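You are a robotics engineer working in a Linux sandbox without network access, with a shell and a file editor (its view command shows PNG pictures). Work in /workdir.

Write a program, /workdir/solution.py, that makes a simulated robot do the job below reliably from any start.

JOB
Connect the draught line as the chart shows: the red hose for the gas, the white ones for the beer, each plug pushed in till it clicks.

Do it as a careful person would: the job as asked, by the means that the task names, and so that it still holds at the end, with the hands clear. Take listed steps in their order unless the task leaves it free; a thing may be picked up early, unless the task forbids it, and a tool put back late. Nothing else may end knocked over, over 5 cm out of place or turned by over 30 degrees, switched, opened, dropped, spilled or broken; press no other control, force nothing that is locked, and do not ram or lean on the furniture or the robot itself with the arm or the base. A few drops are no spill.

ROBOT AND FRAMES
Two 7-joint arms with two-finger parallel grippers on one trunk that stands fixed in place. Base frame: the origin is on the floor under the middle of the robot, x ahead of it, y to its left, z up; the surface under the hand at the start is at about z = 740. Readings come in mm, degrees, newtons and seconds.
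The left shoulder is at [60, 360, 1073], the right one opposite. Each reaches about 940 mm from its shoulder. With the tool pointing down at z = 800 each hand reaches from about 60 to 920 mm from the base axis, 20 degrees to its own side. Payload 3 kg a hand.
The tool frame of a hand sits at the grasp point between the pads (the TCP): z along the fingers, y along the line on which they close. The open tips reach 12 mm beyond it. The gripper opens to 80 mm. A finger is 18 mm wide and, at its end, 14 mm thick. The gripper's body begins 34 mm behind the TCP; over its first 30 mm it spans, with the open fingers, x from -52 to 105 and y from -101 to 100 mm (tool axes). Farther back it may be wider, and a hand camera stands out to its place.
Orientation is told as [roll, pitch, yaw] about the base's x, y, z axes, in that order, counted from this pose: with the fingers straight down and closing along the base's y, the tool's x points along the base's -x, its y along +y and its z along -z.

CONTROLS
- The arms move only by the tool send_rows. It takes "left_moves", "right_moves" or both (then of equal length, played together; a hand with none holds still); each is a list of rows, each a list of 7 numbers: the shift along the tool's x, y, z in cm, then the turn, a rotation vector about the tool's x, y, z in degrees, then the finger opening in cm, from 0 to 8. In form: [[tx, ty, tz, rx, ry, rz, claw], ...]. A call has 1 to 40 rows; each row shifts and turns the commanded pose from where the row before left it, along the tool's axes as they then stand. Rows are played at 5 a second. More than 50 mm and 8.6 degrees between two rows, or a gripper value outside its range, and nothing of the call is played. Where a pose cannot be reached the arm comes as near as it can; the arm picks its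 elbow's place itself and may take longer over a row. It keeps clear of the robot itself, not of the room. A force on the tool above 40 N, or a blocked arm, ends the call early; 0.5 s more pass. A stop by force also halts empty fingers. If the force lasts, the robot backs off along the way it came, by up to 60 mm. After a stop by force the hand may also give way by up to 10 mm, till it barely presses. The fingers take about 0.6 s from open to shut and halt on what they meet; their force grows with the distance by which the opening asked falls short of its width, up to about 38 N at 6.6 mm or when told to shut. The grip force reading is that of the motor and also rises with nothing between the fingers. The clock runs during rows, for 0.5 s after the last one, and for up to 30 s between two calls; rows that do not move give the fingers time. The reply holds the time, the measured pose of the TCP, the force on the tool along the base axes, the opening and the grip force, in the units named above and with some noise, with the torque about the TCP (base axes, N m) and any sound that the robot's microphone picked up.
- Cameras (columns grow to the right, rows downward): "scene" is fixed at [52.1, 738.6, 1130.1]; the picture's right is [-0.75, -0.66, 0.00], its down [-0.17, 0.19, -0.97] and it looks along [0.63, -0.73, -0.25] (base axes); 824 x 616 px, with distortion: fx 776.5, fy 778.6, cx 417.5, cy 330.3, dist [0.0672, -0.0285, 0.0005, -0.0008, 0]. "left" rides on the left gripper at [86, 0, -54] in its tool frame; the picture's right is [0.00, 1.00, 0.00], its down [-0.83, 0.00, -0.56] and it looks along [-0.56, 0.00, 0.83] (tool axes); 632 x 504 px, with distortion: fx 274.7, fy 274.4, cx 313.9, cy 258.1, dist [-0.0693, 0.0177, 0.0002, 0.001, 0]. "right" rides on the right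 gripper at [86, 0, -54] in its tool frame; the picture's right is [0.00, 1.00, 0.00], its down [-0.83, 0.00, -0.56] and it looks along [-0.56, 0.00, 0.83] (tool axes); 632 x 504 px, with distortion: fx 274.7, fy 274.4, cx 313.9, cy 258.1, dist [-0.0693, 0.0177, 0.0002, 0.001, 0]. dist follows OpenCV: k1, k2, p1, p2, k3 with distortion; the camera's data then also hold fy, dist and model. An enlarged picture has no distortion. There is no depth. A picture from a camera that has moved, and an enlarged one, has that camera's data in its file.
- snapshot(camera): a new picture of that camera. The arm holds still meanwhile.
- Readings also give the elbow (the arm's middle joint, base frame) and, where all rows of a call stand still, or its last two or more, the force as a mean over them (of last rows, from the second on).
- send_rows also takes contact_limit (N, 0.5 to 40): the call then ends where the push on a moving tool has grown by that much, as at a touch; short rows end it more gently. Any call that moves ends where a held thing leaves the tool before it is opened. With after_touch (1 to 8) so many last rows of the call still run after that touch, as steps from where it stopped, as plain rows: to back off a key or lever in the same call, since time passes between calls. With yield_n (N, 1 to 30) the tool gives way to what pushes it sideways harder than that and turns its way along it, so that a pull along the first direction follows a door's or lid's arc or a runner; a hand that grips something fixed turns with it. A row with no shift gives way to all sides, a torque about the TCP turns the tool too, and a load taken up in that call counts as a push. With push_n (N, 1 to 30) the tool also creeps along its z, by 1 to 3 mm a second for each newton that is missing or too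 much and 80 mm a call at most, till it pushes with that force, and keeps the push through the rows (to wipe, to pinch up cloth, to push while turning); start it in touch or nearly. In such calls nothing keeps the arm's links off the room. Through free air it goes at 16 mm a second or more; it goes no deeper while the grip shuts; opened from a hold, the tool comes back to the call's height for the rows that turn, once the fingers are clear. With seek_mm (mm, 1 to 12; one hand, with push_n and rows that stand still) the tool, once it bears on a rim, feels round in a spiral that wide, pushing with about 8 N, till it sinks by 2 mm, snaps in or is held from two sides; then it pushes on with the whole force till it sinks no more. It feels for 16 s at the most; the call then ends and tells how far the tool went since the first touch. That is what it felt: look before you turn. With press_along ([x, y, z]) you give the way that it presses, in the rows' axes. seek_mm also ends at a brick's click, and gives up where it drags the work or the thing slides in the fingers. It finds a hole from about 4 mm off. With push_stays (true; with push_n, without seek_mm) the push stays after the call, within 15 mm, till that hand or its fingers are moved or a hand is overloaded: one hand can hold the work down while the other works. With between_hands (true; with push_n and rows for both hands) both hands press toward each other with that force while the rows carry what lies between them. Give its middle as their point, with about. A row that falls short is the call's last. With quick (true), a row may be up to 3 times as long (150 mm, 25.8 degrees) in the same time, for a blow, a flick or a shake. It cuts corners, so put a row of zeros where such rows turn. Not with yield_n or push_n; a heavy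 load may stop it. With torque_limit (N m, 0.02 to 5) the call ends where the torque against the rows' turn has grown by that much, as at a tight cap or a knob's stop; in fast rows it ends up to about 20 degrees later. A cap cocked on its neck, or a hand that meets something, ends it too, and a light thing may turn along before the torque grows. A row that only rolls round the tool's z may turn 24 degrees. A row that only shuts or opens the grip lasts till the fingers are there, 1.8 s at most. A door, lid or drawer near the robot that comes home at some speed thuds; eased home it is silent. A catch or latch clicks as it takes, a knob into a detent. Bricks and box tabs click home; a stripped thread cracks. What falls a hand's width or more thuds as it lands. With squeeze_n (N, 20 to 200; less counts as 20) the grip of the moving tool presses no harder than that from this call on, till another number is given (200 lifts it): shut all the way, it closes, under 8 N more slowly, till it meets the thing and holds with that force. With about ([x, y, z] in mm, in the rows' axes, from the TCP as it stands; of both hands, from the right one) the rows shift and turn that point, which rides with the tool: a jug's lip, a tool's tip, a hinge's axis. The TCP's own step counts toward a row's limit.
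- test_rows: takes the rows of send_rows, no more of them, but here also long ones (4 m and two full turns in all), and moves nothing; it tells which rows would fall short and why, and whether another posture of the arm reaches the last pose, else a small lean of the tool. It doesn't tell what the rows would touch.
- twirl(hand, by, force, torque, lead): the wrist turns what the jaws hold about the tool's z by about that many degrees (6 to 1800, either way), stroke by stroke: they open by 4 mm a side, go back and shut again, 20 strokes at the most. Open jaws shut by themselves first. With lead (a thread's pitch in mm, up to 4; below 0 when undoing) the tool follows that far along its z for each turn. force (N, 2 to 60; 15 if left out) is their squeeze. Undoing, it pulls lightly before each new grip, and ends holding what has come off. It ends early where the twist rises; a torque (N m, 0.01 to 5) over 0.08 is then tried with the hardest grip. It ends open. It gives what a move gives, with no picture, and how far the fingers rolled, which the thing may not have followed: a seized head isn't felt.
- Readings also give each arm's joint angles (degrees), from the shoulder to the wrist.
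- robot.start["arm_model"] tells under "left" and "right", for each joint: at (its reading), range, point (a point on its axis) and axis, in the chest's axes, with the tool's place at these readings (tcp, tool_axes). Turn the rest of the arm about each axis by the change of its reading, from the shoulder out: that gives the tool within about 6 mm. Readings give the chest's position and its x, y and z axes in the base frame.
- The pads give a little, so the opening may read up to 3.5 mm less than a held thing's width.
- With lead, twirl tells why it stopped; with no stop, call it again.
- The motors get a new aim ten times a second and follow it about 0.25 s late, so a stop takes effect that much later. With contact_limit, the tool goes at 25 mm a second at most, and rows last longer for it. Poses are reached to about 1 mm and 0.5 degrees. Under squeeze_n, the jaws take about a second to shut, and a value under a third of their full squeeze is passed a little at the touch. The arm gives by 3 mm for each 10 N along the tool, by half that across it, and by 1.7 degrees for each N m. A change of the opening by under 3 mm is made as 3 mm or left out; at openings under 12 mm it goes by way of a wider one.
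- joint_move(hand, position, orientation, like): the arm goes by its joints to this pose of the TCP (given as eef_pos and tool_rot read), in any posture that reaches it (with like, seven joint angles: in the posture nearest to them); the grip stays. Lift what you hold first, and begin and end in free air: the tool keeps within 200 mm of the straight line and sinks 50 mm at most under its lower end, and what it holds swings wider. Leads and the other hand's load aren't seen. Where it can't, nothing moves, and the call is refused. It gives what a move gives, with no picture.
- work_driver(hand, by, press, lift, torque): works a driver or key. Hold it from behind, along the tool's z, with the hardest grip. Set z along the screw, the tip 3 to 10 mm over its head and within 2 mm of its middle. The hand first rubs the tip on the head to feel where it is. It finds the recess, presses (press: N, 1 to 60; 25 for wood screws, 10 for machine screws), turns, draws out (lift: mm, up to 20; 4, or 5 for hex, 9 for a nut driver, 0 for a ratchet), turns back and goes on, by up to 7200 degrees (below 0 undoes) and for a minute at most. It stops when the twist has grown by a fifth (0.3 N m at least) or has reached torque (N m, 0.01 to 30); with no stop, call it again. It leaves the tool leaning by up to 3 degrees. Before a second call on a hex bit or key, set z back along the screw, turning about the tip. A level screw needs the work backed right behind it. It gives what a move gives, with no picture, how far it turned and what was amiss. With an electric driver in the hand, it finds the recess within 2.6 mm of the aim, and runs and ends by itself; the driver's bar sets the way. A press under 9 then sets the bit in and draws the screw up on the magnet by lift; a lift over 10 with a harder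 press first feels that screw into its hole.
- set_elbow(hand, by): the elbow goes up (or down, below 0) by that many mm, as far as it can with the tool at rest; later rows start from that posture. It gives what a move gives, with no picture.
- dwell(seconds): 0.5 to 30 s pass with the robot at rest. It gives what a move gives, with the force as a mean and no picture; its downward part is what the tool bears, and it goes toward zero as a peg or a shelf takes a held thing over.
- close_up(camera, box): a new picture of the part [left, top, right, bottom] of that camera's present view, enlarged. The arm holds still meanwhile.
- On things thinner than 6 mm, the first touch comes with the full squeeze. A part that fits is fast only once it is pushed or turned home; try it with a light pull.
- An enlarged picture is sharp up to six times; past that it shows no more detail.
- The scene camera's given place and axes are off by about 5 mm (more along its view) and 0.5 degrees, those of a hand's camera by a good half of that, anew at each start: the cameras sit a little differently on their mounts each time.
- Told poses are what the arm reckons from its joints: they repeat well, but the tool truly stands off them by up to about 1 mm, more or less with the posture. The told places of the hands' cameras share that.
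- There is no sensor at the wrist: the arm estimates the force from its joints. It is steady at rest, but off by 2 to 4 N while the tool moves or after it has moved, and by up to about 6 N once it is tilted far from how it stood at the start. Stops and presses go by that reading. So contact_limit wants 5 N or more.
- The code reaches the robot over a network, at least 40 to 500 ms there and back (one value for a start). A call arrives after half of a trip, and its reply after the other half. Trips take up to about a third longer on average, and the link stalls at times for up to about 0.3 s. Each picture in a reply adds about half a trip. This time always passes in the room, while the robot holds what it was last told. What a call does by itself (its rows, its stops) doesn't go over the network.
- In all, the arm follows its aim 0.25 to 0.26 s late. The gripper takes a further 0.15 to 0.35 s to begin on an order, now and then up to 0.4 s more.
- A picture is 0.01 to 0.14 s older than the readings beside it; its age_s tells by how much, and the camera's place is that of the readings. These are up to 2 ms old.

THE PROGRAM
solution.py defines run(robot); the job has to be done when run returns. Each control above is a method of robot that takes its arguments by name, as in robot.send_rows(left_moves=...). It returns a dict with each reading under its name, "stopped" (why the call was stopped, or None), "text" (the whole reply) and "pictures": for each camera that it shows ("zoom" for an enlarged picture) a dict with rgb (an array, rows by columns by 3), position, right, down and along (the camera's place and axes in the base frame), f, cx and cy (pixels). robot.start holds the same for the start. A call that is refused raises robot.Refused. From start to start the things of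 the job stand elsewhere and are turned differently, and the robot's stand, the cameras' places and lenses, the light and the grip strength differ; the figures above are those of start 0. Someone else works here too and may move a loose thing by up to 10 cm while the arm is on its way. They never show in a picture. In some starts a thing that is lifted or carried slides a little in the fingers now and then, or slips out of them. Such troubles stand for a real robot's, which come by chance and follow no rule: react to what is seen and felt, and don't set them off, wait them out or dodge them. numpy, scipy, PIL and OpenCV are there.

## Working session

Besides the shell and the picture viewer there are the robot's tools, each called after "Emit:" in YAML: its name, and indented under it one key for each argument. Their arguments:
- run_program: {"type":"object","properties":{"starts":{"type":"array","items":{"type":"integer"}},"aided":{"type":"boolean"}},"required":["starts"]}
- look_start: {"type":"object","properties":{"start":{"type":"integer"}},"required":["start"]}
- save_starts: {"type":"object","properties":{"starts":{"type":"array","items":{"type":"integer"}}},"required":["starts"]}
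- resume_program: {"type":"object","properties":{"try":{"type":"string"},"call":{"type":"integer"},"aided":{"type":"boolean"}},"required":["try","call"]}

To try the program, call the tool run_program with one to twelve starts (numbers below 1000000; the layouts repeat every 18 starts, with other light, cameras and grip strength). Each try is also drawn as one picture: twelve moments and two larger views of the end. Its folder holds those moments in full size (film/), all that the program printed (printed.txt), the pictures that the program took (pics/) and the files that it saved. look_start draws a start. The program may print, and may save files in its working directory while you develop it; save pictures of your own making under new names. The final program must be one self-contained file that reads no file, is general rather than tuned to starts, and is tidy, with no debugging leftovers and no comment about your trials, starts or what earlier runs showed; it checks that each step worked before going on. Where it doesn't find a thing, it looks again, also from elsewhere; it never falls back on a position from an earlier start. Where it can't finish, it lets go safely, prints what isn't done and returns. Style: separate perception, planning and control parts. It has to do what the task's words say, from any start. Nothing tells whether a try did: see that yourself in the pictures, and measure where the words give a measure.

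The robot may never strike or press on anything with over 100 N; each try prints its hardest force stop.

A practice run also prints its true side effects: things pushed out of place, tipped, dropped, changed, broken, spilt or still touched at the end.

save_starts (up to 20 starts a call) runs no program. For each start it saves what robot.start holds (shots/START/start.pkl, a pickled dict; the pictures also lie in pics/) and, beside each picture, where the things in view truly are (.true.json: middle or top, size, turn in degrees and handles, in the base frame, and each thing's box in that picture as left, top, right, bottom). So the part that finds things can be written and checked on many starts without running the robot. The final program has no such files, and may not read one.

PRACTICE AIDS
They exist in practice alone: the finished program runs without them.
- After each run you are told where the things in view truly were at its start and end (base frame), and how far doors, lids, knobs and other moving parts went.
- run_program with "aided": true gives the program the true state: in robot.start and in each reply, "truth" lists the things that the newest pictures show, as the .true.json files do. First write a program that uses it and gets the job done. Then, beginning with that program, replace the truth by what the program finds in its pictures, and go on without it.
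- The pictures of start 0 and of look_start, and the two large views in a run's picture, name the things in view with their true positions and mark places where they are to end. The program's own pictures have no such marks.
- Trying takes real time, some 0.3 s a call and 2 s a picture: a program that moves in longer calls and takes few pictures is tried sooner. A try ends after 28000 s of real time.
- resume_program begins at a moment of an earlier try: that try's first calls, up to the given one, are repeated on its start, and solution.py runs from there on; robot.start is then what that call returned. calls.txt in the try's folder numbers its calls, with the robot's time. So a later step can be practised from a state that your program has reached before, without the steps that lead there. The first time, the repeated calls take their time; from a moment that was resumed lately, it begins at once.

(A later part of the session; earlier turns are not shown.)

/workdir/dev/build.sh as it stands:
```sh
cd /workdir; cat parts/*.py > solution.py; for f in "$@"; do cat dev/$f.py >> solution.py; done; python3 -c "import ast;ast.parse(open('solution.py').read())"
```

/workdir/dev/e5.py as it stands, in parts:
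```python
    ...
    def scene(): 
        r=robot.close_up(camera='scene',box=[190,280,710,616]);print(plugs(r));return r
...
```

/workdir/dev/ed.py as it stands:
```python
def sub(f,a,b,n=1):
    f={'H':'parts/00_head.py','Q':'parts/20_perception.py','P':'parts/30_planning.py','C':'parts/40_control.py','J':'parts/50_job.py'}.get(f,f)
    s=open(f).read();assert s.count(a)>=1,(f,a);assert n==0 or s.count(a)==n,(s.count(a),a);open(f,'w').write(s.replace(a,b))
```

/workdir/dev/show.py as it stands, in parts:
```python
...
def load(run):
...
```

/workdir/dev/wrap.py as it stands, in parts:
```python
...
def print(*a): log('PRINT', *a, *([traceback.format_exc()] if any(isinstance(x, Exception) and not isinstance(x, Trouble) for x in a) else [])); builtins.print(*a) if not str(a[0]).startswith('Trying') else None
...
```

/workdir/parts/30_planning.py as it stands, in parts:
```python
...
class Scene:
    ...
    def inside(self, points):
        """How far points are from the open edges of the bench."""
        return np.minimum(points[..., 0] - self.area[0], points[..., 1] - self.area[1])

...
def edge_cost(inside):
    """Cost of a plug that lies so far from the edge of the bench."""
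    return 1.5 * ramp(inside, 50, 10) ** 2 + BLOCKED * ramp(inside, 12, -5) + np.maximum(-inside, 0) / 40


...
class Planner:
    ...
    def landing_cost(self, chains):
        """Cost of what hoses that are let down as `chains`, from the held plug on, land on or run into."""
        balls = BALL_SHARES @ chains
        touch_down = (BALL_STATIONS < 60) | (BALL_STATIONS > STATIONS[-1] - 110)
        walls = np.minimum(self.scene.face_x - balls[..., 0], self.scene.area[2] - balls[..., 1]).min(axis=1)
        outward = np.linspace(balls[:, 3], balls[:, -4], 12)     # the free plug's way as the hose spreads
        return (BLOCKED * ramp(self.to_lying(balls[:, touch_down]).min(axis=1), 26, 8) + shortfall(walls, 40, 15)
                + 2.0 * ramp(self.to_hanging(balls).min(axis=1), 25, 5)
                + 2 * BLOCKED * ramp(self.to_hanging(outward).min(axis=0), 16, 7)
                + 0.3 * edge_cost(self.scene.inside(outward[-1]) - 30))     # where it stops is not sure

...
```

```bash
cd /workdir && cat dev/t67.py && wc -l parts/*.py && grep -n "^def \|^class \|    def " parts/30_planning.py
```

```text
import sys; part=int(sys.argv[1]); sys.argv=['x']
exec(open('/workdir/dev/plan.py').read())
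R=pickle.load(open('view/t66.pkl','rb'))
sel=[r for r in R if r['run'][:3]>='047' and r['run'][:3] in('047','062','070','071') and r['held'][0]-r['area'][0]<140]
ims=[]
for r in sel[part::2]:
    st,O=load('runs/'+r['run']);k=r['k'];arms={s:Arm(st,s) for s in('left','right')}
    b,sc=perceive(O[k],O[k-1]['scene'] if k else None)
    m=choose_move(sc,arms,[],Counter(),np.random.default_rng(0));o=O[k]['move']
    d=''
    if m.grip.kind==HOIST: h=plug_poses(m.outcome,m.grip.link);d='yaw %d x %d'%(h[2],h[0]-sc.area[0])
    print(r['run'],k,'was %.1f'%o.cost,'x',int(r['held'][0]-r['area'][0]),'->',m.grip.kind,m.hose.colour,'%.1f'%m.cost,d,flush=True)
    im=draw(b,sc.hoses,[e for h in sc.hoses for e in h.ends if e],sc.area);im[:60]=0;draw_move(b,im,m);im[60:90]=im[5:35]
    cv2.putText(im,'%s:%d'%(r['run'][9:],k),(560,84),0,.7,(0,255,255),2);ims.append(im[60:425,30:])
mont(ims[:12],'view/m%d.png'%part,3,scale=.66)
    90 parts/00_head.py
   611 parts/20_perception.py
  1020 parts/30_planning.py
   387 parts/40_control.py
   202 parts/50_job.py
  2310 total
9:class Arm:
13:    def __init__(self, start, side):
21:    def swing(self, places):
24:    def within_range(self, yaws):
28:    def safe_tilt(self, places, yaws):
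34:    def strain(self, places, axes, yaws):
42:    def forward(self, posture):
49:    def posture(self, place, axes, yaw):
51:        def residuals(posture):
62:def box(middle, half, lean=0.0):
78:def finger_box(opening):
83:def gap_to_balls(boxes, places, axes, balls):
93:def plug_balls(end):
98:def hose_balls(hose):
104:def plan_view(*balls):
111:class Scene:
120:    def face_x(self):
123:    def inside(self, points):
127:    def firm_gap(self, places, axes, face=True):
151:def chain_of(hose):
164:def link_yaws(chains):
168:def chain_balls(chains, link=None):
177:def from_tip(chains, link):
182:def plug_poses(chains, link, back=0.0):
188:def laid_down(tips, yaws, turns):
197:def self_gap(chains):
203:def slide(chain, friction, pinned, targets, walls, stiffness):
221:    def unfold():
225:    def beyond(values):
265:class Grip:
285:    def on_plug(self):
289:    def width(self):
295:class Move:
304:def floor_height(tilt):
309:def floor_poses(starts, tilt):
314:def plug_hold(port):
319:def path_poses(grips, controls, steps=STEPS):
328:def path_of(grip, controls, steps):
332:def socket_pose(socket, port, roll, depth):
340:def hold_pose(scene, grip, plug):
354:def roll_for(scene, port):
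360:def regrip_pose(scene, port):
370:def backing_out(scene, move):
384:def routes(scene, move, arm):
408:def shortfall(gap, wanted, least, price=BLOCKED, slope=0.05):
413:def edge_cost(inside):
418:def strain_cost(strain):
422:def overhang(scene, chains, spare=0.0):
427:def dangles(scene, hose):
432:def fencing(scene, line, chains):
445:class Planner:
448:    def __init__(self, scene, hose, line, arms, failed, random):
468:    def leaves_room(self, port):
475:    def covered(self, chains):
481:    def room_cost(self, starts, tilt, opening, own, spare=0.0):
496:    def pinned_cost(self, link):
503:    def reach_cost(self, side, starts, tilt):
510:    def plug_options(self, chains, link, port, second, spare=0.0):
533:    def insert_grips(self):
542:    def grips_at(self, kind, link, pose, opening, cost, tilt=0.0, back=0.0):
548:    def plug_grips(self, kind, cost=0.0):
558:    def stretch_grips(self):
567:    def rake_grips(self):
579:    def simulate(self, grips, places, yaws, springiness):
613:    def peril(self, chains):
620:    def shove_cost(self, history, lying):
640:    def tangle_cost(self, grips, history, lying):
653:    def dragged(self, grips, places, yaws, springiness):
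667:    def fling_cost(self, plug):
678:    def landing_cost(self, chains):
689:    def drape_cost(self, tips, yaws):
694:    def hoisted(self, grips, goals, springiness):
710:    def hand_cost(self, grips, places, axes, yaws):
732:    def plug_cost(self, chains, link, port, second):
736:    def hoist_cost(self, chains):
741:    def second_cost(self, grips, chains):
751:    def goal_cost(self, chains):
765:    def overlap(self, chains):
770:    def outlook(self, grips, chains):
785:    def judge(self, trials, springiness):
798:    def cheapest(self, trials, count):
801:    def varied(self, grip, controls, amount):
809:    def first_guess(self, grip):
823:    def reachable(self, grip, controls):
831:    def failure_cost(self, grip):
837:    def search(self, grips, draws, amounts):
853:    def first_reachable(self, moves, count):
856:    def insertions(self):
859:    def shifts(self):
874:    def sequel_cost(self, move):
886:class Clearer(Planner):
889:    def goal_cost(self, chains):
894:class Fisher(Planner):
897:    def length_to(self, place):
902:    def edge_grips(self):
912:    def first_guess(self, grip):
919:    def plug_way(self, places, free, yaws):
928:    def dragged(self, grips, places, yaws, springiness):
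952:    def insertions(self):
955:    def shifts(self):
958:    def sequel_cost(self, move):
962:def open_tasks(scene):
967:    def middle(line):
980:def choose_move(scene, arms, failed, spent, random):
986:    def hindrances(hose, line):
992:    def least_cost(task):
996:    def offers(hose, line):
```

```bash
cd /workdir && sed -n 405,445p parts/30_planning.py && sed -n 188,197p parts/30_planning.py && sed -n 610,620p parts/30_planning.py && sed -n 765,885p parts/30_planning.py
```

```text
BARRED = 30.0       # what is never done


def shortfall(gap, wanted, least, price=BLOCKED, slope=0.05):
    """A small cost for less room than is wanted, a large one for less than is needed."""
    return 0.5 * ramp(gap, wanted, least) + (gap < least) * (price + slope * (least - gap))


def edge_cost(inside):
    """Cost of a plug that lies so far from the edge of the bench."""
    return 1.5 * ramp(inside, 50, 10) ** 2 + BLOCKED * ramp(inside, 12, -5) + np.maximum(-inside, 0) / 40


def strain_cost(strain):
    return 0.8 * np.minimum(strain, 1) ** 2 + (strain > 1) * (BLOCKED + 0.5 * strain)


def overhang(scene, chains, spare=0.0):
    """Whether (0 to 1) a plug of each chain stands out over the edge, so that a nudge would make it drop."""
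    return ramp(np.min([scene.inside(plug_poses(chains, link)) for link in PLUG_LINKS], axis=0) - spare, 10, -5)


def dangles(scene, hose):
    """Whether the free end of a begun hose hangs down over the edge, so that from above it seems short."""
    return bool(hose.ports) and scene.inside(hose.points[-1]) < 5 and arc_lengths(hose.points)[-1] < HOSE_LENGTH - 25


def fencing(scene, line, chains):
    """Cost of the hoses `chains` being fenced in once the two ports of `line` are joined.

    It is the higher the nearer they lie to the appliances, where they are hard to get out.
    """
    first, second = (scene.sockets[port][:2] for port in line)
    half = np.array([0.0, abs(first[1] - second[1]) / 2 + 20])
    half[0] = 40 + np.sqrt(max((HOSE_LENGTH / 2) ** 2 - half[1] ** 2, 1.0))
    within = ramp(np.linalg.norm((chains - (first + second) / 2) / half, axis=-1), 1.1, 0.8)
    within *= 1 + 2 * ramp(scene.face_x - chains[..., 0], 170, 70)
    return 6.0 * within.mean(axis=-1) + 3.0 * (within[..., 1] + within[..., -2])


class Planner:
def laid_down(tips, yaws, turns):
    """Chains as a hanging hose comes to lie, from the held plug's tip on: two legs and a bend of `turns`."""
    middles = (STATIONS[1:] + STATIONS[:-1]) / 2
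    bow, bend = ramp(middles, 50, 110), ramp(middles, STATIONS[-1] / 2 - 50, STATIONS[-1] / 2 + 50)
    angles = yaws[:, None] + 180 + np.outer(turns, bend) + np.outer(7 * np.sign(turns), bend - bow)
    links = LINKS[:, None] * heading(angles)[..., :2]
    return np.cumsum(np.concatenate([tips[:, None], links], axis=1), axis=1)


def self_gap(chains):
        history = slide(self.chain, (lying + 0.01) * FRICTION, pinned, targets, walls, STIFFNESS * springiness)
        return history, lying, (np.linalg.norm(history - targets, axis=3) * pinned)[4:].max(axis=(0, 2))

    def peril(self, chains):
        """Cost of the hose's lying near an edge or near the things at the side."""
        left, inside = self.scene.area[2], self.scene.inside(chains)
        return (edge_cost(inside[..., self.plug_nodes].min(axis=-1)) + np.maximum(-inside, 0).sum(axis=-1) / 150
                + 0.7 * ramp(chains[..., self.plug_nodes, 1].max(axis=-1), left - 40, left - 5)
                + 0.3 * ramp(chains[..., 1].max(axis=-1), left - 20, left - 3))

    def shove_cost(self, history, lying):
    def overlap(self, chains):
        """Cost of leaving the hose on a loose one."""
        near = [ramp(distance(BALL_SHARES @ chains), 22, 6) for distance in self.movable.values()]
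        return sum(0.8 * n.max(axis=1) + 0.03 * n.sum(axis=1) for n in near)

    def outlook(self, grips, chains):
        """Cost of going on from where each move leaves the hose."""
        kind = grips[0].kind
        if kind == INSERT and self.seated:
            return 0.0
        cost = self.peril(chains) * (1.0 if kind == HOIST else 0.5) + 2 * BLOCKED * ramp(self_gap(chains), 24, 4)
        if kind == INSERT:
            return cost + self.second_cost(grips, chains) + self.covered(self.chain) * self.covered(chains)
        if kind == HOIST:
            return cost + self.goal_cost(chains)
        direct = self.goal_cost(chains) + self.covered(chains)
        return cost + (direct if self.seated else np.minimum(direct, 1.5 + self.hoist_cost(chains)))

    # The search

    def judge(self, trials, springiness):
        """The cost of each (grip, controls) and the chain that it leaves."""
        grips, controls = [grip for grip, _ in trials], np.array([controls for _, controls in trials])
        kind = grips[0].kind
        places, axes, yaws = path_poses(grips, controls)
        if kind == HOIST:
            chains, cost = self.hoisted(grips, controls[:, 3], springiness)
        else:
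            chains, cost = self.dragged(grips, places, yaws, springiness)
        idle = 2.0 * ramp(np.linalg.norm(chains - self.chain, axis=2).max(axis=1), 40, 10)
        return (cost + idle + [grip.cost for grip in grips] + self.hand_cost(grips, places, axes, yaws)
                + self.outlook(grips, chains)), chains

    def cheapest(self, trials, count):
        return [trials[k] for k in np.argsort(self.judge(trials, 1.0)[0])[:count]]

    def varied(self, grip, controls, amount):
        spread = np.array([30, 0, 0] if grip.kind == RAKE else [60, 70, 35])
        if grip.kind == INSERT:
            return controls + amount * self.random.normal(0, np.outer([0, 1, 1, 0], spread))
        onward = np.outer(np.linspace(0, 1, 4), self.random.normal(0, spread))
        bulge = self.random.normal(0, np.outer([0, 0.3, 0.3, 0], spread) * (grip.kind != RAKE))
        return controls + amount * (onward + bulge)

    def first_guess(self, grip):
        if grip.kind == HOIST:
            front, right, left = self.scene.area
            goal = self.random.uniform([front + 30, right + 50, -110], [self.scene.face_x - 70, left - 70, 110])
            controls = np.linspace(grip.start, goal + Z * (grip.start[2] - plug_poses(self.chain, grip.link)[2]), 4)
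            controls[1:3, 0] = self.scene.face_x - 170
            return controls
        if grip.kind == INSERT:
            goal = np.r_[socket_pose(self.scene.sockets[grip.port], grip.port, grip.roll, -RUN_UP)[0][:2], 0.0]
            controls = np.linspace(grip.start, goal, 4) - np.outer([0, 30, 30, 0], X)
        else:
            controls = np.linspace(grip.start, grip.start - (60 if grip.kind == RAKE else 20) * X, 4)
        return self.varied(grip, controls, self.random.uniform(0.3, 1.3))

    def reachable(self, grip, controls):
        poses = [(*floor_poses(grip.start, grip.tilt), grip.start[2]), *zip(*path_of(grip, controls, 2))]
        if grip.kind == INSERT:
            poses.append((*socket_pose(self.scene.sockets[grip.port], grip.port, grip.roll, HOME + 6), 0.0))
        else:
            poses.append((*floor_poses(controls[3], grip.tilt), controls[3, 2]))
        return all(self.arms[grip.side].posture(*pose)[1] < 2 for pose in poses)

    def failure_cost(self, grip):
        """Cost of trying again where grips have failed, the more so in the very same way."""
        here = [old for old in self.failed if np.linalg.norm(old.start[:2] - grip.start[:2]) < 10]
        alike = [old for old in here if old.side == grip.side and abs(old.start[2] - grip.start[2]) < 15]
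        return 0.4 * len(here) ** 2 + 0.5 * len(alike) ** 2

    def search(self, grips, draws, amounts):
        """Moves with the grips, best first: random curves, then variations of the best by `amounts`."""
        grips = [replace(grip, cost=grip.cost + self.failure_cost(grip)) for grip in grips if grip.cost < 2 * BLOCKED]
        if not grips:
            return []
        chance = np.exp(-2.0 * np.array([grip.cost for grip in grips]))
        drawn = [grips[k] for k in self.random.choice(len(grips), draws, p=chance / chance.sum())]
        trials = [(grip, self.first_guess(grip)) for grip in drawn]
        best = self.cheapest(trials, draws // 12)
        for amount in amounts:
            trials = [(grip, self.varied(grip, controls, amount)) for grip, controls in best for _ in range(6)]
            best = self.cheapest(best + trials, len(best))
        costs, chains = self.judge(best * 3, np.repeat([1.0, 0.6, 1.6], len(best)))
        costs = costs.reshape(3, -1).mean(axis=0)
        return [Move(self.hose, *best[k], costs[k], chains[k]) for k in np.argsort(costs) if costs[k] < BARRED]

    def first_reachable(self, moves, count):
        return list(itertools.islice((move for move in moves if self.reachable(move.grip, move.controls)), count))

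    def insertions(self):
        return self.first_reachable(self.search(self.insert_grips(), 48 if self.seated else 120, (0.4, 0.2)), 1)

    def shifts(self):
        """The best hoists, and unless those are easy, pulls and rakes."""
        moves = []
        if not self.seated:
            caught = self.hose.beneath or None in self.hose.ends or self.scene.inside(self.chain).min() < -40
            cost = sum(0.3 * times if other in self.linked else BLOCKED + 0.7 * times
                       for other, times in self.hose.beneath.items())
            grips = [replace(grip, arch=ARCH * bool(caught)) for grip in self.plug_grips(HOIST, cost)]
            moves = self.first_reachable(self.search(grips, 720, (0.4, 0.25, 0.15)), 3)
        if not moves or moves[0].grip.cost > 1.0:
            grips = itertools.chain(self.plug_grips(PULL), self.stretch_grips())
            others = self.search(grips, 240, (0.45, 0.25)) + self.search(self.rake_grips(), 96, (0.5,))
            moves += self.first_reachable(sorted(others, key=lambda move: move.cost), 3)
        return moves

    def sequel_cost(self, move):
        """Cost of the best insertion after a shift, or of hoisting the hose first."""
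        later = copy.copy(self)
        later.chain = move.outcome
        if move.grip.kind == HOIST:
            later.to_upper = plan_view()
        costs = [sequel.cost for sequel in later.search(later.insert_grips(), 36, (0.3,))] + [2 * BLOCKED + 1]
        if move.grip.kind != HOIST and not self.seated:
            costs.append(2.5 + self.hoist_cost(move.outcome[None])[0])
        return min(costs)
```

```bash
cd /workdir && cat dev/t66.py; python - <<'E'
import pickle,numpy as np
R=pickle.load(open('view/t66.pkl','rb'))
print(len(R)); print({k:(type(v).__name__,getattr(v,'shape',None)) for k,v in R[0].items()})
E
```

```text
__name__='x';exec(open('/workdir/dev/show.py').read())
import glob
R=[]
for f in sorted(glob.glob('runs/0[3-7]*/rec.pkl')):
    run=f[:-8]
    try: st,O=load(run)
    except Exception as e: continue
    for k,(o,n) in enumerate(zip(O,O[1:])):
        m=o['move']
        if not(m and o.get('ok') and m.grip.kind==HOIST): continue
        g=m.grip;pred=from_tip(m.outcome,g.link)[::-1];s=o['scene']
        held=plug_poses(m.outcome,g.link);ch=chain_of(m.hose)
        c=[(np.linalg.norm(e.centre[:2]-held[:2]),h,i) for h in n['scene'].hoses if h.colour==m.hose.colour and not h.ports for i,e in enumerate(h.ends) if e]
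        d,h,i=min(c,key=lambda t:t[0]) if c else (999,None,0)
        side=np.sign((pred[-1]-held[:2])@heading(held[2]+90)[:2])
        obs=None if h is None or h.ends[1] is None or d>45 else (chain_of(h)[::-1] if i else chain_of(h))
        R.append(dict(run=run[5:],k=k,held=held,side=side,pred=pred,obs=obs,area=s.area,d=d,crossed=self_gap(ch)<10,tilt=g.tilt,back=g.back,flip=abs(wrap(m.controls[3,2]-held[2]))>90))
pickle.dump(R,open('view/t66.pkl','wb'))
im=np.full((760,1500,3),255,np.uint8)
for r in R:
    a=r['held'][2]*r['side'];x=r['held'][0]-r['area'][0]
    bad=r['obs'] is None
    cv2.circle(im,(int(375+3*a),int(700-2.5*x)),6 if bad else 3,(0,0,0) if r['d']>900 else (255,0,0) if bad and r['d']<45 else (255,160,0) if bad else (0,150,0),-1)
    if not bad:
        fr=np.array([heading(r['held'][2])[:2],r['side']*heading(r['held'][2]+90)[:2]])
        u=((r['obs']-r['held'][:2])@fr.T)[:,::-1]*[2,-2]+[1050,150]
        cv2.polylines(im,[u.astype(np.int32)],False,(255,120,0) if r['crossed'] else (150,150,150),1)
r=R[-2];fr=np.array([heading(r['held'][2])[:2],r['side']*heading(r['held'][2]+90)[:2]])
cv2.polylines(im,[(((r['pred']-r['held'][:2])@fr.T)[:,::-1]*[2,-2]+[1050,150]).astype(np.int32)],False,(255,0,255),2)
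for a in range(-120,121,30): cv2.putText(im,str(a),(365+3*a,730),0,.5,(0,0,0))
for x in range(0,281,40): cv2.putText(im,str(x),(0,int(700-2.5*x)),0,.5,(0,0,0))
cv2.imwrite('view/a.png',im[...,::-1])
for r in R:
    if r['obs'] is None: print(r['run'],r['k'],'a',int(r['held'][2]*r['side']),'x',int(r['held'][0]-r['area'][0]),'y',int(r['held'][1]-r['area'][1]),'d',int(r['d']),'pred',int((r['pred'][:,0]-r['area'][0]).min()),r['tilt'],r['back'],r['flip'])
301
{'run': ('str', None), 'k': ('int', None), 'held': ('ndarray', (3,)), 'side': ('float64', ()), 'pred': ('ndarray', (23, 2)), 'obs': ('ndarray', (23, 2)), 'area': ('tuple', None), 'd': ('float64', ()), 'crossed': ('bool', ()), 'tilt': ('float', None), 'back': ('float', None), 'flip': ('bool', ())}
```

```bash
cd /workdir && python - <<'E'
import pickle,numpy as np
R=pickle.load(open('view/t66.pkl','rb'))
rows=[]
for r in R:
    if r['obs'] is None: continue
    a=r['held'][2]*r['side']
    rows.append((a,r['held'][0]-r['area'][0],r['pred'][-2,0]-r['area'][0],r['obs'][-2,0]-r['area'][0]))
rows=np.array(rows)
for lo,hi in [(-130,-60),(-60,-15),(-15,15),(15,45),(45,75),(75,130)]:
    s=rows[(rows[:,0]>lo)&(rows[:,0]<=hi)]
    if len(s): print(lo,hi,len(s),'err pct',np.percentile(s[:,3]-s[:,2],[0,5,25,50,75,95,100]).round(),'pred pct',np.percentile(s[:,2],[0,5,25,50]).round(),'obs',np.percentile(s[:,3],[0,5,25,50]).round())
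E
```

```text
-130 -60 35 err pct [-73. -64. -12.   0.  11.  26.  41.] pred pct [130. 138. 150. 157.] obs [ 83.  91. 143. 157.]
-60 -15 150 err pct [-140.  -66.  -20.   -6.    3.   11.   20.] pred pct [184. 190. 197. 200.] obs [ 60. 134. 182. 196.]
-15 15 29 err pct [-36. -33. -18.  -8.  10.  25.  29.] pred pct [150. 171. 177. 181.] obs [115. 144. 163. 174.]
15 45 45 err pct [-53. -34. -12.   1.  25.  75.  85.] pred pct [47. 53. 69. 82.] obs [30. 47. 66. 87.]
45 75 14 err pct [-42. -33.  -8.   1.  38. 137. 138.] pred pct [45. 48. 54. 56.] obs [12. 19. 44. 59.]
```

```bash
cd /workdir && export OMP_NUM_THREADS=1 && python - <<'E'
exec(open('/workdir/dev/ed.py').read())
sub('P',"+ 0.3 * edge_cost(self.scene.inside(outward[-1]) - 30))","+ 0.8 * edge_cost(self.scene.inside(outward[-1]) - 40))")
E
sed -i "s/d='yaw %d x %d'%(h\[2\],h\[0\]-sc.area\[0\])/d='yaw %d x %d free %d min %d'%(h[2],h[0]-sc.area[0],sc.inside(m.outcome[[1,-2]]).min(),sc.inside(m.outcome).min())/" dev/t67.py
sh dev/build.sh wrap; (timeout 550 python dev/t67.py 0 > view/l0.txt 2>&1 & timeout 550 python dev/t67.py 1 > view/l1.txt 2>&1; wait); cat view/l0.txt view/l1.txt
```

```text
047_start120 9 was 9.9 x 70 -> hoist white 10.1 yaw -23 x 187 free 91 min -32
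062_start174 9 was 9.7 x 43 -> hoist white 9.7 yaw -18 x 193 free 106 min -32
062_start176 1 was 12.7 x 114 -> rake red 11.7 
062_start177 0 was 10.3 x 51 -> hoist white 11.3 yaw -30 x 193 free 88 min -17
062_start177 6 was 9.3 x 55 -> hoist white 11.8 yaw -37 x 198 free 86 min 0
070_start186 5 was 14.9 x 39 -> pull white 14.2 
070_start192 5 was 11.1 x 45 -> hoist white 11.3 yaw 23 x 179 free 83 min -40
070_start197 3 was 12.8 x 121 -> hoist white 13.5 yaw -32 x 179 free 159 min -8
071_start194 5 was 13.1 x 86 -> hoist white 14.1 yaw -26 x 177 free 78 min -39
071_start195 1 was 11.5 x 58 -> hoist white 10.7 yaw -23 x 201 free 106 min -19
071_start195 11 was 13.5 x 53 -> hoist red 12.1 yaw -39 x 181 free 162 min 8
071_start209 3 was 10.6 x 46 -> hoist red 12.2 yaw 42 x 179 free 62 min -11
071_start209 12 was 18.3 x 76 -> hoist white 19.9 yaw 29 x 187 free 83 min -24
071_start215 7 was 13.8 x 115 -> hoist white 11.3 yaw -101 x 68 free 73 min 62
047_start132 9 was 12.7 x 48 -> pull red 14.7 
062_start176 0 was 11.0 x 48 -> hoist white 11.2 yaw 39 x 193 free 79 min -1
062_start176 13 was 8.8 x 83 -> hoist red 9.8 yaw 27 x 209 free 109 min -6
062_start177 1 was 11.6 x 58 -> hoist white 10.8 yaw -31 x 208 free 102 min 0
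070_start183 10 was 10.2 x 56 -> hoist white 10.8 yaw -11 x 209 free 133 min -19
070_start190 4 was 14.6 x 31 -> hoist white 13.7 yaw -14 x 183 free 102 min -44
070_start192 10 was 14.1 x 62 -> pull white 16.2 
071_start194 0 was 10.4 x 53 -> hoist white 11.7 yaw 39 x 190 free 75 min -5
071_start195 0 was 10.5 x 55 -> hoist white 10.6 yaw -32 x 211 free 103 min 3
071_start195 6 was 9.3 x 54 -> hoist white 11.3 yaw -31 x 195 free 88 min -14
071_start199 8 was 8.7 x 124 -> hoist red 8.9 yaw 24 x 215 free 118 min -4
071_start209 4 was 12.6 x 134 -> hoist white 12.7 yaw -26 x 214 free 114 min -2
071_start215 3 was 12.8 x 126 -> hoist white 13.1 yaw -38 x 172 free 153 min -4
```

Emit:
run_program:
  starts: [227,233,226,228,222,223,224,225,229,230,231,232]

```text
start 227: the program ran to its end; ended at 1060 s after 449 calls; force stops 0; side effects: none; picture: runs/072_start227/film.png
truly, at the start (base frame, mm): red hose middle [664.0, 126.0, 751.0]; hose plug middle [654.0, -8.0, 748.0], turned 14.0 degrees; hose plug middle [709.0, 0.0, 748.0], turned 21.0 degrees; white hose middle [680.0, 252.0, 744.0]; hose plug middle [575.0, 169.0, 748.0], turned -36.0 degrees; hose plug middle [617.0, 133.0, 748.0], turned -28.0 degrees; white hose middle [684.0, -228.0, 744.0]; hose plug middle [660.0, -99.0, 748.0], turned 3.0 degrees; hose plug middle [707.0, -94.0, 748.0], turned 6.0 degrees; white hose middle [583.0, -285.0, 745.0]; hose plug middle [549.0, -166.0, 751.0], turned -62.0 degrees; hose plug middle [581.0, -153.0, 748.0], turned 168.0 degrees; notched divider middle [615.0, 345.0, 780.0], turned 0.0 degrees; stubby bottle middle [751.0, 366.0, 824.0], turned -17.0 degrees; thumb nut middle [562.0, 430.0, 747.0], turned -90.0 degrees; stubby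 bottle middle [747.0, 443.0, 824.0], turned -40.0 degrees
truly, at the end (base frame, mm): red hose middle [651.0, 201.0, 771.0]; hose plug middle [779.0, 149.0, 792.0], turned -92.0 degrees; hose plug middle [779.0, 250.0, 792.0], turned -92.0 degrees; white hose middle [660.0, -119.0, 770.0]; hose plug middle [779.0, -224.0, 792.0], turned -113.0 degrees; hose plug middle [779.0, -13.0, 792.0], turned 120.0 degrees; white hose middle [664.0, -205.0, 776.0]; hose plug middle [779.0, -78.0, 792.0], turned -86.0 degrees; hose plug middle [779.0, -320.0, 792.0], turned -92.0 degrees; white hose middle [670.0, -39.0, 774.0]; hose plug middle [779.0, -176.0, 792.0], turned -91.0 degrees; hose plug middle [779.0, 101.0, 792.0], turned -93.0 degrees; thumb nut middle [562.0, 485.0, 747.0], turned -90.0 degrees; thumb nut middle [562.0, 430.0, 747.0], turned -90.0 degrees
Connected, but a plug may not be all the way home: CO2 OUT to KEG GAS
All four lines are connected.
hIIphIIpIIph!hIppI presses 5 cpu 126

start 233: the program ran to its end; ended at 1067 s after 421 calls; force stops 0; side effects: none; picture: runs/072_start233/film.png
truly, at the start (base frame, mm): red hose middle [586.0, 163.0, 744.0]; hose plug middle [527.0, 43.0, 748.0], turned -11.0 degrees; hose plug middle [582.0, 29.0, 748.0], turned -10.0 degrees; white hose middle [447.0, 218.0, 744.0]; hose plug middle [392.0, 96.0, 748.0], turned -9.0 degrees; hose plug middle [446.0, 84.0, 748.0], turned -9.0 degrees; white hose middle [468.0, -176.0, 746.0]; hose plug middle [524.0, -53.0, 748.0], turned -35.0 degrees; hose plug middle [569.0, -88.0, 748.0], turned -28.0 degrees; white hose middle [413.0, -193.0, 745.0]; hose plug middle [401.0, -58.0, 748.0], turned 0.0 degrees; hose plug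 middle [446.0, -66.0, 749.0], turned -89.0 degrees; stubby bottle middle [597.0, 407.0, 824.0], turned -15.0 degrees; notched divider middle [465.0, 395.0, 780.0], turned 0.0 degrees; stubby bottle middle [683.0, 407.0, 824.0], turned -65.0 degrees; stubby bottle middle [597.0, 493.0, 824.0], turned -40.0 degrees
truly, at the end (base frame, mm): red hose middle [501.0, 251.0, 770.0]; hose plug middle [629.0, 199.0, 792.0], turned -91.0 degrees; hose plug middle [629.0, 300.0, 792.0], turned -89.0 degrees; white hose middle [519.0, 13.0, 773.0]; hose plug middle [629.0, -126.0, 792.0], turned -87.0 degrees; hose plug middle [629.0, 151.0, 792.0], turned -95.0 degrees; white hose middle [515.0, -148.0, 768.0]; hose plug middle [629.0, -27.0, 792.0], turned -54.0 degrees; hose plug middle [629.0, -270.0, 792.0], turned 88.0 degrees; white hose middle [510.0, -68.0, 768.0]; hose plug middle [629.0, 37.0, 792.0], turned -89.0 degrees; hose plug middle [629.0, -174.0, 792.0], turned -86.0 degrees; notched divider middle [465.0, 395.0, 780.0], turned 0.0 degrees; thumb nut middle [412.0, 480.0, 747.0], turned -90.0 degrees; thumb nut middle [412.0, 535.0, 747.0], turned -90.0 degrees; locking peg middle [467.0, 496.0, 749.0], turned -90.0 degrees
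All four lines are connected.
hIIhpppppIpIhIppIII presses 0 cpu 213

start 226: the program ran to its end; ended at 716 s after 320 calls; force stops 0; side effects: none; picture: runs/072_start226/film.png
truly, at the start (base frame, mm): red hose middle [722.0, 279.0, 744.0]; hose plug middle [672.0, 154.0, 748.0], turned -6.0 degrees; hose plug middle [728.0, 145.0, 748.0], turned -6.0 degrees; white hose middle [600.0, 247.0, 744.0]; hose plug middle [542.0, 125.0, 748.0], turned -10.0 degrees; hose plug middle [596.0, 112.0, 748.0], turned -9.0 degrees; white hose middle [685.0, -181.0, 747.0]; hose plug middle [724.0, -52.0, 749.0], turned -40.0 degrees; hose plug middle [766.0, -77.0, 749.0], turned -53.0 degrees; white hose middle [684.0, -136.0, 746.0]; hose plug middle [576.0, -55.0, 749.0], turned -49.0 degrees; hose plug middle [623.0, -16.0, 748.0], turned 49.0 degrees; notched divider middle [615.0, 445.0, 780.0], turned 0.0 degrees; stubby bottle middle [747.0, 457.0, 824.0], turned -15.0 degrees; thumb nut middle [562.0, 530.0, 747.0], turned -90.0 degrees; locking peg middle [617.0, 546.0, 749.0], turned -90.0 degrees
truly, at the end (base frame, mm): red hose middle [651.0, 300.0, 770.0]; hose plug middle [779.0, 249.0, 792.0], turned -91.0 degrees; hose plug middle [779.0, 350.0, 792.0], turned -90.0 degrees; white hose middle [669.0, 63.0, 774.0]; hose plug middle [779.0, -76.0, 792.0], turned -91.0 degrees; hose plug middle [779.0, 201.0, 792.0], turned -104.0 degrees; white hose middle [665.0, -97.0, 768.0]; hose plug middle [779.0, 23.0, 792.0], turned 50.0 degrees; hose plug middle [779.0, -220.0, 792.0], turned 85.0 degrees; white hose middle [660.0, -19.0, 769.0]; hose plug middle [779.0, 87.0, 792.0], turned -82.0 degrees; hose plug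 middle [779.0, -124.0, 792.0], turned -94.0 degrees; thumb nut middle [562.0, 530.0, 747.0], turned -90.0 degrees; notched divider middle [615.0, 445.0, 780.0], turned 0.0 degrees; thumb nut middle [562.0, 585.0, 747.0], turned -90.0 degrees
All four lines are connected.
hIIhIpIIpIpII presses 0 cpu 70

start 228: the program ran to its end; ended at 799 s after 335 calls; force stops 4, the hardest at 42 N; side effects: none; picture: runs/072_start228/film.png
truly, at the start (base frame, mm): red hose middle [613.0, 337.0, 744.0]; hose plug middle [614.0, 202.0, 748.0], turned 18.0 degrees; hose plug middle [668.0, 214.0, 748.0], turned 17.0 degrees; white hose middle [567.0, 252.0, 744.0]; hose plug middle [538.0, 136.0, 748.0], turned -19.0 degrees; hose plug middle [590.0, 115.0, 748.0], turned 0.0 degrees; white hose middle [629.0, -99.0, 744.0]; hose plug middle [640.0, 35.0, 748.0], turned -13.0 degrees; hose plug middle [693.0, 19.0, 748.0], turned -13.0 degrees; white hose middle [499.0, -82.0, 744.0]; hose plug middle [476.0, 50.0, 748.0], turned 2.0 degrees; hose plug middle [532.0, 48.0, 748.0], turned 1.0 degrees; notched divider middle [565.0, 445.0, 780.0], turned 0.0 degrees; stubby bottle middle [697.0, 457.0, 824.0], turned -15.0 degrees; thumb nut middle [512.0, 530.0, 747.0], turned -90.0 degrees; locking peg middle [567.0, 546.0, 749.0], turned -90.0 degrees
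truly, at the end (base frame, mm): red hose middle [601.0, 302.0, 771.0]; hose plug middle [729.0, 249.0, 792.0], turned -90.0 degrees; hose plug middle [729.0, 350.0, 792.0], turned -90.0 degrees; white hose middle [621.0, 54.0, 775.0]; hose plug middle [729.0, -76.0, 792.0], turned -108.0 degrees; hose plug middle [729.0, 201.0, 792.0], turned 90.0 degrees; white hose middle [615.0, -97.0, 768.0]; hose plug middle [729.0, 23.0, 792.0], turned -46.0 degrees; hose plug middle [729.0, -220.0, 792.0], turned -23.0 degrees; white hose middle [610.0, -18.0, 768.0]; hose plug middle [729.0, 87.0, 792.0], turned -68.0 degrees; hose plug middle [729.0, -124.0, 792.0], turned -7.0 degrees; notched divider middle [565.0, 445.0, 780.0], turned 0.0 degrees; locking peg middle [567.0, 546.0, 749.0], turned -90.0 degrees
All four lines are connected.
hIIIIhhIIhhII presses 0 cpu 54

start 222: the program ran to its end; ended at 1028 s after 440 calls; force stops 1, the hardest at 40 N; side effects: none; picture: runs/072_start222/film.png
truly, at the start (base frame, mm): red hose middle [481.0, 192.0, 744.0]; hose plug middle [532.0, 68.0, 748.0], turned 38.0 degrees; hose plug middle [578.0, 100.0, 748.0], turned 39.0 degrees; white hose middle [477.0, 340.0, 745.0]; hose plug middle [469.0, 219.0, 748.0], turned -92.0 degrees; hose plug middle [534.0, 215.0, 748.0], turned -6.0 degrees; white hose middle [604.0, -114.0, 744.0]; hose plug middle [550.0, -4.0, 748.0], turned 35.0 degrees; hose plug middle [599.0, 24.0, 748.0], turned 37.0 degrees; white hose middle [439.0, -168.0, 744.0]; hose plug middle [383.0, -45.0, 748.0], turned 16.0 degrees; hose plug middle [438.0, -34.0, 748.0], turned 16.0 degrees; stubby bottle middle [597.0, 457.0, 824.0], turned -15.0 degrees;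 stubby bottle middle [683.0, 457.0, 824.0], turned -65.0 degrees; stubby bottle middle [597.0, 543.0, 824.0], turned -40.0 degrees; notched divider middle [465.0, 445.0, 780.0], turned 0.0 degrees
truly, at the end (base frame, mm): red hose middle [501.0, 301.0, 770.0]; hose plug middle [629.0, 249.0, 792.0], turned -92.0 degrees; hose plug middle [629.0, 350.0, 792.0], turned -89.0 degrees; white hose middle [520.0, 56.0, 774.0]; hose plug middle [629.0, -76.0, 792.0], turned -101.0 degrees; hose plug middle [629.0, 201.0, 792.0], turned 45.0 degrees; white hose middle [516.0, -88.0, 768.0]; hose plug middle [629.0, 22.0, 792.0], turned 78.0 degrees; hose plug middle [629.0, -220.0, 792.0], turned -88.0 degrees; white hose middle [510.0, -18.0, 768.0]; hose plug middle [629.0, 87.0, 792.0], turned -53.0 degrees; hose plug middle [629.0, -124.0, 792.0], turned -74.0 degrees; notched divider middle [465.0, 445.0, 780.0], turned 0.0 degrees; locking peg middle [467.0, 546.0, 749.0], turned -90.0 degrees; stubby bottle middle [597.0, 457.0, 824.0], turned -15.0 degrees; stubby bottle middle [597.0, 543.0, 824.0], turned -40.0 degrees
All four lines are connected.
rhIIpprIIpppphhIIIpI presses 0 cpu 166

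start 223: the program ran to its end; ended at 698 s after 317 calls; force stops 0; side effects: none; picture: runs/072_start223/film.png
truly, at the start (base frame, mm): red hose middle [679.0, 256.0, 744.0]; hose plug middle [653.0, 124.0, 748.0], turned 4.0 degrees; hose plug middle [709.0, 125.0, 748.0], turned 4.0 degrees; white hose middle [488.0, 384.0, 744.0]; hose plug middle [513.0, 252.0, 748.0], turned 27.0 degrees; hose plug middle [565.0, 273.0, 748.0], turned 27.0 degrees; white hose middle [598.0, -89.0, 747.0]; hose plug middle [624.0, 42.0, 749.0], turned -157.0 degrees; hose plug middle [667.0, 25.0, 748.0], turned 158.0 degrees; white hose middle [543.0, -95.0, 744.0]; hose plug middle [518.0, 37.0, 748.0], turned 7.0 degrees; hose plug middle [561.0, 35.0, 748.0], turned 12.0 degrees; notched divider middle [565.0, 495.0, 780.0], turned 0.0 degrees; stubby bottle middle [697.0, 507.0, 824.0], turned -15.0 degrees; thumb nut middle [512.0, 580.0, 747.0], turned -90.0 degrees; stubby bottle middle [697.0, 593.0, 824.0], turned -40.0 degrees
truly, at the end (base frame, mm): red hose middle [601.0, 351.0, 770.0]; hose plug middle [729.0, 299.0, 792.0], turned -92.0 degrees; hose plug middle [729.0, 400.0, 792.0], turned -90.0 degrees; white hose middle [619.0, 113.0, 774.0]; hose plug middle [729.0, -26.0, 792.0], turned -97.0 degrees; hose plug middle [729.0, 251.0, 792.0], turned 85.0 degrees; white hose middle [615.0, -48.0, 768.0]; hose plug middle [729.0, 73.0, 792.0], turned -8.0 degrees; hose plug middle [729.0, -170.0, 792.0], turned -72.0 degrees; white hose middle [610.0, 32.0, 769.0]; hose plug middle [729.0, 137.0, 792.0], turned -76.0 degrees; hose plug middle [729.0, -74.0, 792.0], turned -72.0 degrees; notched divider middle [565.0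, 495.0, 780.0], turned 0.0 degrees; thumb nut middle [512.0, 580.0, 747.0], turned -90.0 degrees; thumb nut middle [512.0, 635.0, 747.0], turned -90.0 degrees; locking peg middle [567.0, 596.0, 749.0], turned -90.0 degrees
All four lines are connected.
hIIrhpIIIIpII presses 0 cpu 62

start 224: the program ran to its end; ended at 990 s after 399 calls; force stops 0; side effects: none; picture: runs/072_start224/film.png
truly, at the start (base frame, mm): red hose middle [601.0, 175.0, 744.0]; hose plug middle [621.0, 43.0, 748.0], turned 24.0 degrees; hose plug middle [673.0, 62.0, 748.0], turned 24.0 degrees; white hose middle [490.0, 173.0, 744.0]; hose plug middle [500.0, 39.0, 748.0], turned 20.0 degrees; hose plug middle [554.0, 54.0, 748.0], turned 20.0 degrees; white hose middle [672.0, -203.0, 744.0]; hose plug middle [655.0, -69.0, 748.0], turned -1.0 degrees; hose plug middle [711.0, -74.0, 748.0], turned -1.0 degrees; white hose middle [577.0, -169.0, 744.0]; hose plug middle [550.0, -37.0, 748.0], turned 4.0 degrees; hose plug middle [606.0, -38.0, 748.0], turned 3.0 degrees; stubby bottle middle [697.0, 357.0, 824.0], turned -15.0 degrees; notched divider middle [565.0, 345.0, 780.0], turned 0.0 degrees; stubby bottle middle [697.0, 443.0, 824.0], turned -40.0 degrees; stubby bottle middle [783.0, 357.0, 824.0], turned -65.0 degrees
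truly, at the end (base frame, mm): red hose middle [601.0, 207.0, 771.0]; hose plug middle [729.0, 149.0, 792.0], turned -90.0 degrees; hose plug middle [729.0, 250.0, 792.0], turned -90.0 degrees; white hose middle [619.0, -37.0, 773.0]; hose plug middle [729.0, -176.0, 792.0], turned 110.0 degrees; hose plug middle [729.0, 101.0, 792.0], turned 92.0 degrees; white hose middle [615.0, -197.0, 768.0]; hose plug middle [729.0, -77.0, 792.0], turned -36.0 degrees; hose plug middle [729.0, -320.0, 792.0], turned -8.0 degrees; white hose middle [610.0, -118.0, 768.0]; hose plug middle [729.0, -13.0, 792.0], turned 22.0 degrees; hose plug middle [729.0, -224.0, 792.0], turned -70.0 degrees; thumb nut middle [512.0, 430.0, 747.0], turned -90.0 degrees; notched divider middle [565.0, 345.0, 780.0], turned 0.0 degrees; locking peg middle [567.0, 446.0, 749.0], turned -90.0 degrees
All four lines are connected.
h!h!pIIhrhIIhIppIhII presses 0 cpu 153

start 225: the program ran to its end; ended at 794 s after 367 calls; force stops 0; side effects: none; picture: runs/072_start225/film.png
truly, at the start (base frame, mm): red hose middle [713.0, 257.0, 744.0]; hose plug middle [669.0, 131.0, 748.0], turned -4.0 degrees; hose plug middle [725.0, 124.0, 748.0], turned -4.0 degrees; white hose middle [549.0, 247.0, 744.0]; hose plug middle [563.0, 113.0, 748.0], turned 22.0 degrees; hose plug middle [616.0, 131.0, 748.0], turned 22.0 degrees; white hose middle [760.0, -205.0, 744.0]; hose plug middle [718.0, -98.0, 748.0], turned 41.0 degrees; hose plug middle [763.0, -66.0, 748.0], turned 39.0 degrees; white hose middle [566.0, -158.0, 744.0]; hose plug middle [556.0, -24.0, 748.0], turned -4.0 degrees; hose plug middle [611.0, -32.0, 748.0], turned -4.0 degrees; notched divider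 middle [615.0, 395.0, 780.0], turned 0.0 degrees; stubby bottle middle [747.0, 407.0, 824.0], turned -15.0 degrees; thumb nut middle [562.0, 480.0, 747.0], turned -90.0 degrees; locking peg middle [617.0, 496.0, 749.0], turned -90.0 degrees
truly, at the end (base frame, mm): red hose middle [651.0, 251.0, 770.0]; hose plug middle [779.0, 199.0, 792.0], turned -93.0 degrees; hose plug middle [779.0, 300.0, 792.0], turned -90.0 degrees; white hose middle [669.0, 13.0, 774.0]; hose plug middle [779.0, -126.0, 792.0], turned -91.0 degrees; hose plug middle [779.0, 151.0, 792.0], turned -103.0 degrees; white hose middle [669.0, -131.0, 768.0]; hose plug middle [779.0, -27.0, 792.0], turned 70.0 degrees; hose plug middle [779.0, -270.0, 792.0], turned 62.0 degrees; white hose middle [660.0, -68.0, 768.0]; hose plug middle [779.0, 37.0, 792.0], turned -70.0 degrees; hose plug middle [779.0, -174.0, 792.0], turned 87.0 degrees; thumb nut middle [562.0, 480.0, 747.0], turned -90.0 degrees; thumb nut middle [562.0, 535.0, 747.0], turned -90.0 degrees; notched divider middle [615.0, 395.0, 780.0], turned 0.0 degrees
All four lines are connected.
hIpIrhIIphIIIppI presses 0 cpu 71

start 229: the program ran to its end; ended at 975 s after 439 calls; force stops 1, the hardest at 40 N; side effects: none; picture: runs/072_start229/film.png
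truly, at the start (base frame, mm): red hose middle [653.0, 100.0, 744.0]; hose plug middle [678.0, -33.0, 748.0], turned 25.0 degrees; hose plug middle [730.0, -10.0, 748.0], turned 27.0 degrees; white hose middle [554.0, 217.0, 744.0]; hose plug middle [561.0, 81.0, 748.0], turned 20.0 degrees; hose plug middle [597.0, 95.0, 748.0], turned -12.0 degrees; white hose middle [727.0, -294.0, 744.0]; hose plug middle [704.0, -161.0, 748.0], turned 1.0 degrees; hose plug middle [760.0, -164.0, 748.0], turned 1.0 degrees; white hose middle [555.0, -276.0, 744.0]; hose plug middle [556.0, -142.0, 748.0], turned -8.0 degrees; hose plug middle [610.0, -154.0, 748.0], turned -9.0 degrees; notched divider middle [615.0, 345.0, 780.0], turned 0.0 degrees; stubby bottle middle [747.0, 357.0, 824.0], turned -15.0 degrees; thumb nut middle [562.0, 430.0, 747.0], turned -90.0 degrees; locking peg middle [617.0, 446.0, 749.0], turned -90.0 degrees
truly, at the end (base frame, mm): red hose middle [651.0, 200.0, 769.0]; hose plug middle [779.0, 149.0, 792.0], turned -99.0 degrees; hose plug middle [779.0, 250.0, 792.0], turned -90.0 degrees; white hose middle [669.0, -37.0, 773.0]; hose plug middle [779.0, -176.0, 792.0], turned 161.0 degrees; hose plug middle [779.0, 101.0, 792.0], turned 91.0 degrees; white hose middle [665.0, -198.0, 768.0]; hose plug middle [779.0, -77.0, 792.0], turned -62.0 degrees; hose plug middle [779.0, -320.0, 792.0], turned 80.0 degrees; white hose middle [660.0, -118.0, 768.0]; hose plug middle [779.0, -13.0, 792.0], turned -52.0 degrees; hose plug middle [779.0, -224.0, 792.0], turned 49.0 degrees; thumb nut middle [562.0, 485.0, 747.0], turned -90.0 degrees; thumb nut middle [562.0, 430.0, 747.0], turned -90.0 degrees
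Connected, but a plug may not be all the way home: CO2 OUT to KEG GAS
All four lines are connected.
hI!IpIrhIIpIIpIr!I presses 6 cpu 80

start 230: the program ran to its end; ended at 1033 s after 392 calls; force stops 1, the hardest at 40 N; side effects: none; picture: runs/072_start230/film.png
truly, at the start (base frame, mm): red hose middle [696.0, 418.0, 744.0]; hose plug middle [688.0, 302.0, 748.0], turned 15.0 degrees; hose plug middle [743.0, 306.0, 748.0], turned 5.0 degrees; white hose middle [638.0, 315.0, 748.0]; hose plug middle [563.0, 206.0, 748.0], turned -24.0 degrees; hose plug middle [613.0, 181.0, 748.0], turned -7.0 degrees; white hose middle [706.0, 23.0, 748.0]; hose plug middle [660.0, 148.0, 748.0], turned 27.0 degrees; hose plug middle [715.0, 156.0, 748.0], turned 127.0 degrees; white hose middle [643.0, -144.0, 744.0]; hose plug middle [636.0, -10.0, 748.0], turned -5.0 degrees; hose plug middle [691.0, -19.0, 748.0], turned 12.0 degrees; notched divider middle [615.0, 495.0, 780.0], turned 0.0 degrees; stubby bottle middle [747.0, 507.0, 824.0], turned -15.0 degrees; thumb nut middle [562.0, 580.0, 747.0], turned -90.0 degrees; locking peg middle [617.0, 596.0, 749.0], turned -90.0 degrees
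truly, at the end (base frame, mm): red hose middle [664.0, 340.0, 770.0]; hose plug middle [779.0, 299.0, 792.0], turned -34.0 degrees; hose plug middle [779.0, 400.0, 792.0], turned -90.0 degrees; white hose middle [668.0, 111.0, 776.0]; hose plug middle [779.0, -26.0, 792.0], turned -105.0 degrees; hose plug middle [779.0, 251.0, 792.0], turned 90.0 degrees; white hose middle [659.0, 33.0, 769.0]; hose plug middle [779.0, 137.0, 792.0], turned -74.0 degrees; hose plug middle [779.0, -74.0, 792.0], turned 63.0 degrees; white hose middle [664.0, -48.0, 770.0]; hose plug middle [779.0, 73.0, 792.0], turned 6.0 degrees; hose plug middle [779.0, -170.0, 792.0], turned 88.0 degrees; notched divider middle [615.0, 495.0, 780.0], turned 0.0 degrees; thumb nut middle [562.0, 580.0, 747.0], turned -90.0 degrees
All four lines are connected.
hrpphIIpIIphIIpII presses 0 cpu 110

start 231: the program ran to its end; ended at 787 s after 322 calls; force stops 1, the hardest at 40 N; side effects: none; picture: runs/072_start231/film.png
truly, at the start (base frame, mm): red hose middle [647.0, 281.0, 744.0]; hose plug middle [660.0, 148.0, 748.0], turned 20.0 degrees; hose plug middle [713.0, 164.0, 748.0], turned 21.0 degrees; white hose middle [596.0, 352.0, 747.0]; hose plug middle [553.0, 231.0, 748.0], turned 171.0 degrees; hose plug middle [609.0, 225.0, 748.0], turned -14.0 degrees; white hose middle [729.0, -200.0, 744.0]; hose plug middle [702.0, -66.0, 748.0], turned 8.0 degrees; hose plug middle [763.0, -72.0, 748.0], turned 3.0 degrees; white hose middle [615.0, -176.0, 744.0]; hose plug middle [564.0, -52.0, 748.0], turned 14.0 degrees; hose plug middle [620.0, -42.0, 748.0], turned 14.0 degrees; notched divider middle [615.0, 445.0, 780.0], turned 0.0 degrees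; stubby bottle middle [747.0, 457.0, 824.0], turned -15.0 degrees; thumb nut middle [562.0, 530.0, 747.0], turned -90.0 degrees; locking peg middle [617.0, 546.0, 749.0], turned -90.0 degrees
truly, at the end (base frame, mm): red hose middle [651.0, 300.0, 770.0]; hose plug middle [779.0, 249.0, 792.0], turned -92.0 degrees; hose plug middle [779.0, 350.0, 792.0], turned -90.0 degrees; white hose middle [668.0, 63.0, 777.0]; hose plug middle [779.0, -76.0, 792.0], turned -86.0 degrees; hose plug middle [779.0, 201.0, 792.0], turned -108.0 degrees; white hose middle [665.0, -98.0, 768.0]; hose plug middle [779.0, 23.0, 792.0], turned 0.0 degrees; hose plug middle [779.0, -220.0, 792.0], turned -74.0 degrees; white hose middle [660.0, -18.0, 769.0]; hose plug middle [779.0, 87.0, 792.0], turned 108.0 degrees; hose plug middle [779.0, -124.0, 792.0], turned -69.0 degrees; thumb nut middle [562.0, 530.0, 747.0], turned -90.0 degrees; notched divider middle [615.0, 445.0, 780.0], turned 0.0 degrees; thumb nut middle [562.0, 585.0, 747.0], turned -90.0 degrees
All four lines are connected.
hrI!IIIIpIIpII presses 0 cpu 64

start 232: the program ran to its end; ended at 712 s after 329 calls; force stops 0; side effects: none; picture: runs/072_start232/film.png
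truly, at the start (base frame, mm): red hose middle [754.0, 225.0, 744.0]; hose plug middle [701.0, 113.0, 748.0], turned -24.0 degrees; hose plug middle [750.0, 87.0, 748.0], turned -17.0 degrees; white hose middle [607.0, 156.0, 744.0]; hose plug middle [565.0, 28.0, 748.0], turned -3.0 degrees; hose plug middle [621.0, 22.0, 748.0], turned -2.0 degrees; white hose middle [744.0, -126.0, 744.0]; hose plug middle [690.0, -6.0, 748.0], turned 23.0 degrees; hose plug middle [743.0, 10.0, 748.0], turned 24.0 degrees; white hose middle [565.0, -197.0, 744.0]; hose plug middle [577.0, -64.0, 748.0], turned -13.0 degrees; hose plug middle [631.0, -81.0, 748.0], turned -14.0 degrees; notched divider middle [615.0, 395.0, 780.0], turned 0.0 degrees; stubby bottle middle [747.0, 407.0, 824.0], turned -15.0 degrees; stubby bottle middle [833.0, 407.0, 824.0], turned -65.0 degrees; stubby bottle middle [747.0, 493.0, 824.0], turned -40.0 degrees
truly, at the end (base frame, mm): red hose middle [655.0, 228.0, 769.0]; hose plug middle [779.0, 199.0, 792.0], turned -91.0 degrees; hose plug middle [779.0, 300.0, 792.0], turned -89.0 degrees; white hose middle [669.0, 13.0, 775.0]; hose plug middle [779.0, -126.0, 792.0], turned 72.0 degrees; hose plug middle [779.0, 151.0, 792.0], turned -124.0 degrees; white hose middle [664.0, -145.0, 772.0]; hose plug middle [779.0, -27.0, 792.0], turned -73.0 degrees; hose plug middle [779.0, -270.0, 792.0], turned 28.0 degrees; white hose middle [660.0, -67.0, 768.0]; hose plug middle [779.0, 37.0, 792.0], turned 53.0 degrees; hose plug middle [779.0, -174.0, 792.0], turned 89.0 degrees; notched divider middle [615.0, 395.0, 780.0], turned 0.0 degrees
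All four lines are connected.
rhIIpIIrhIIIpI presses 0 cpu 77
```

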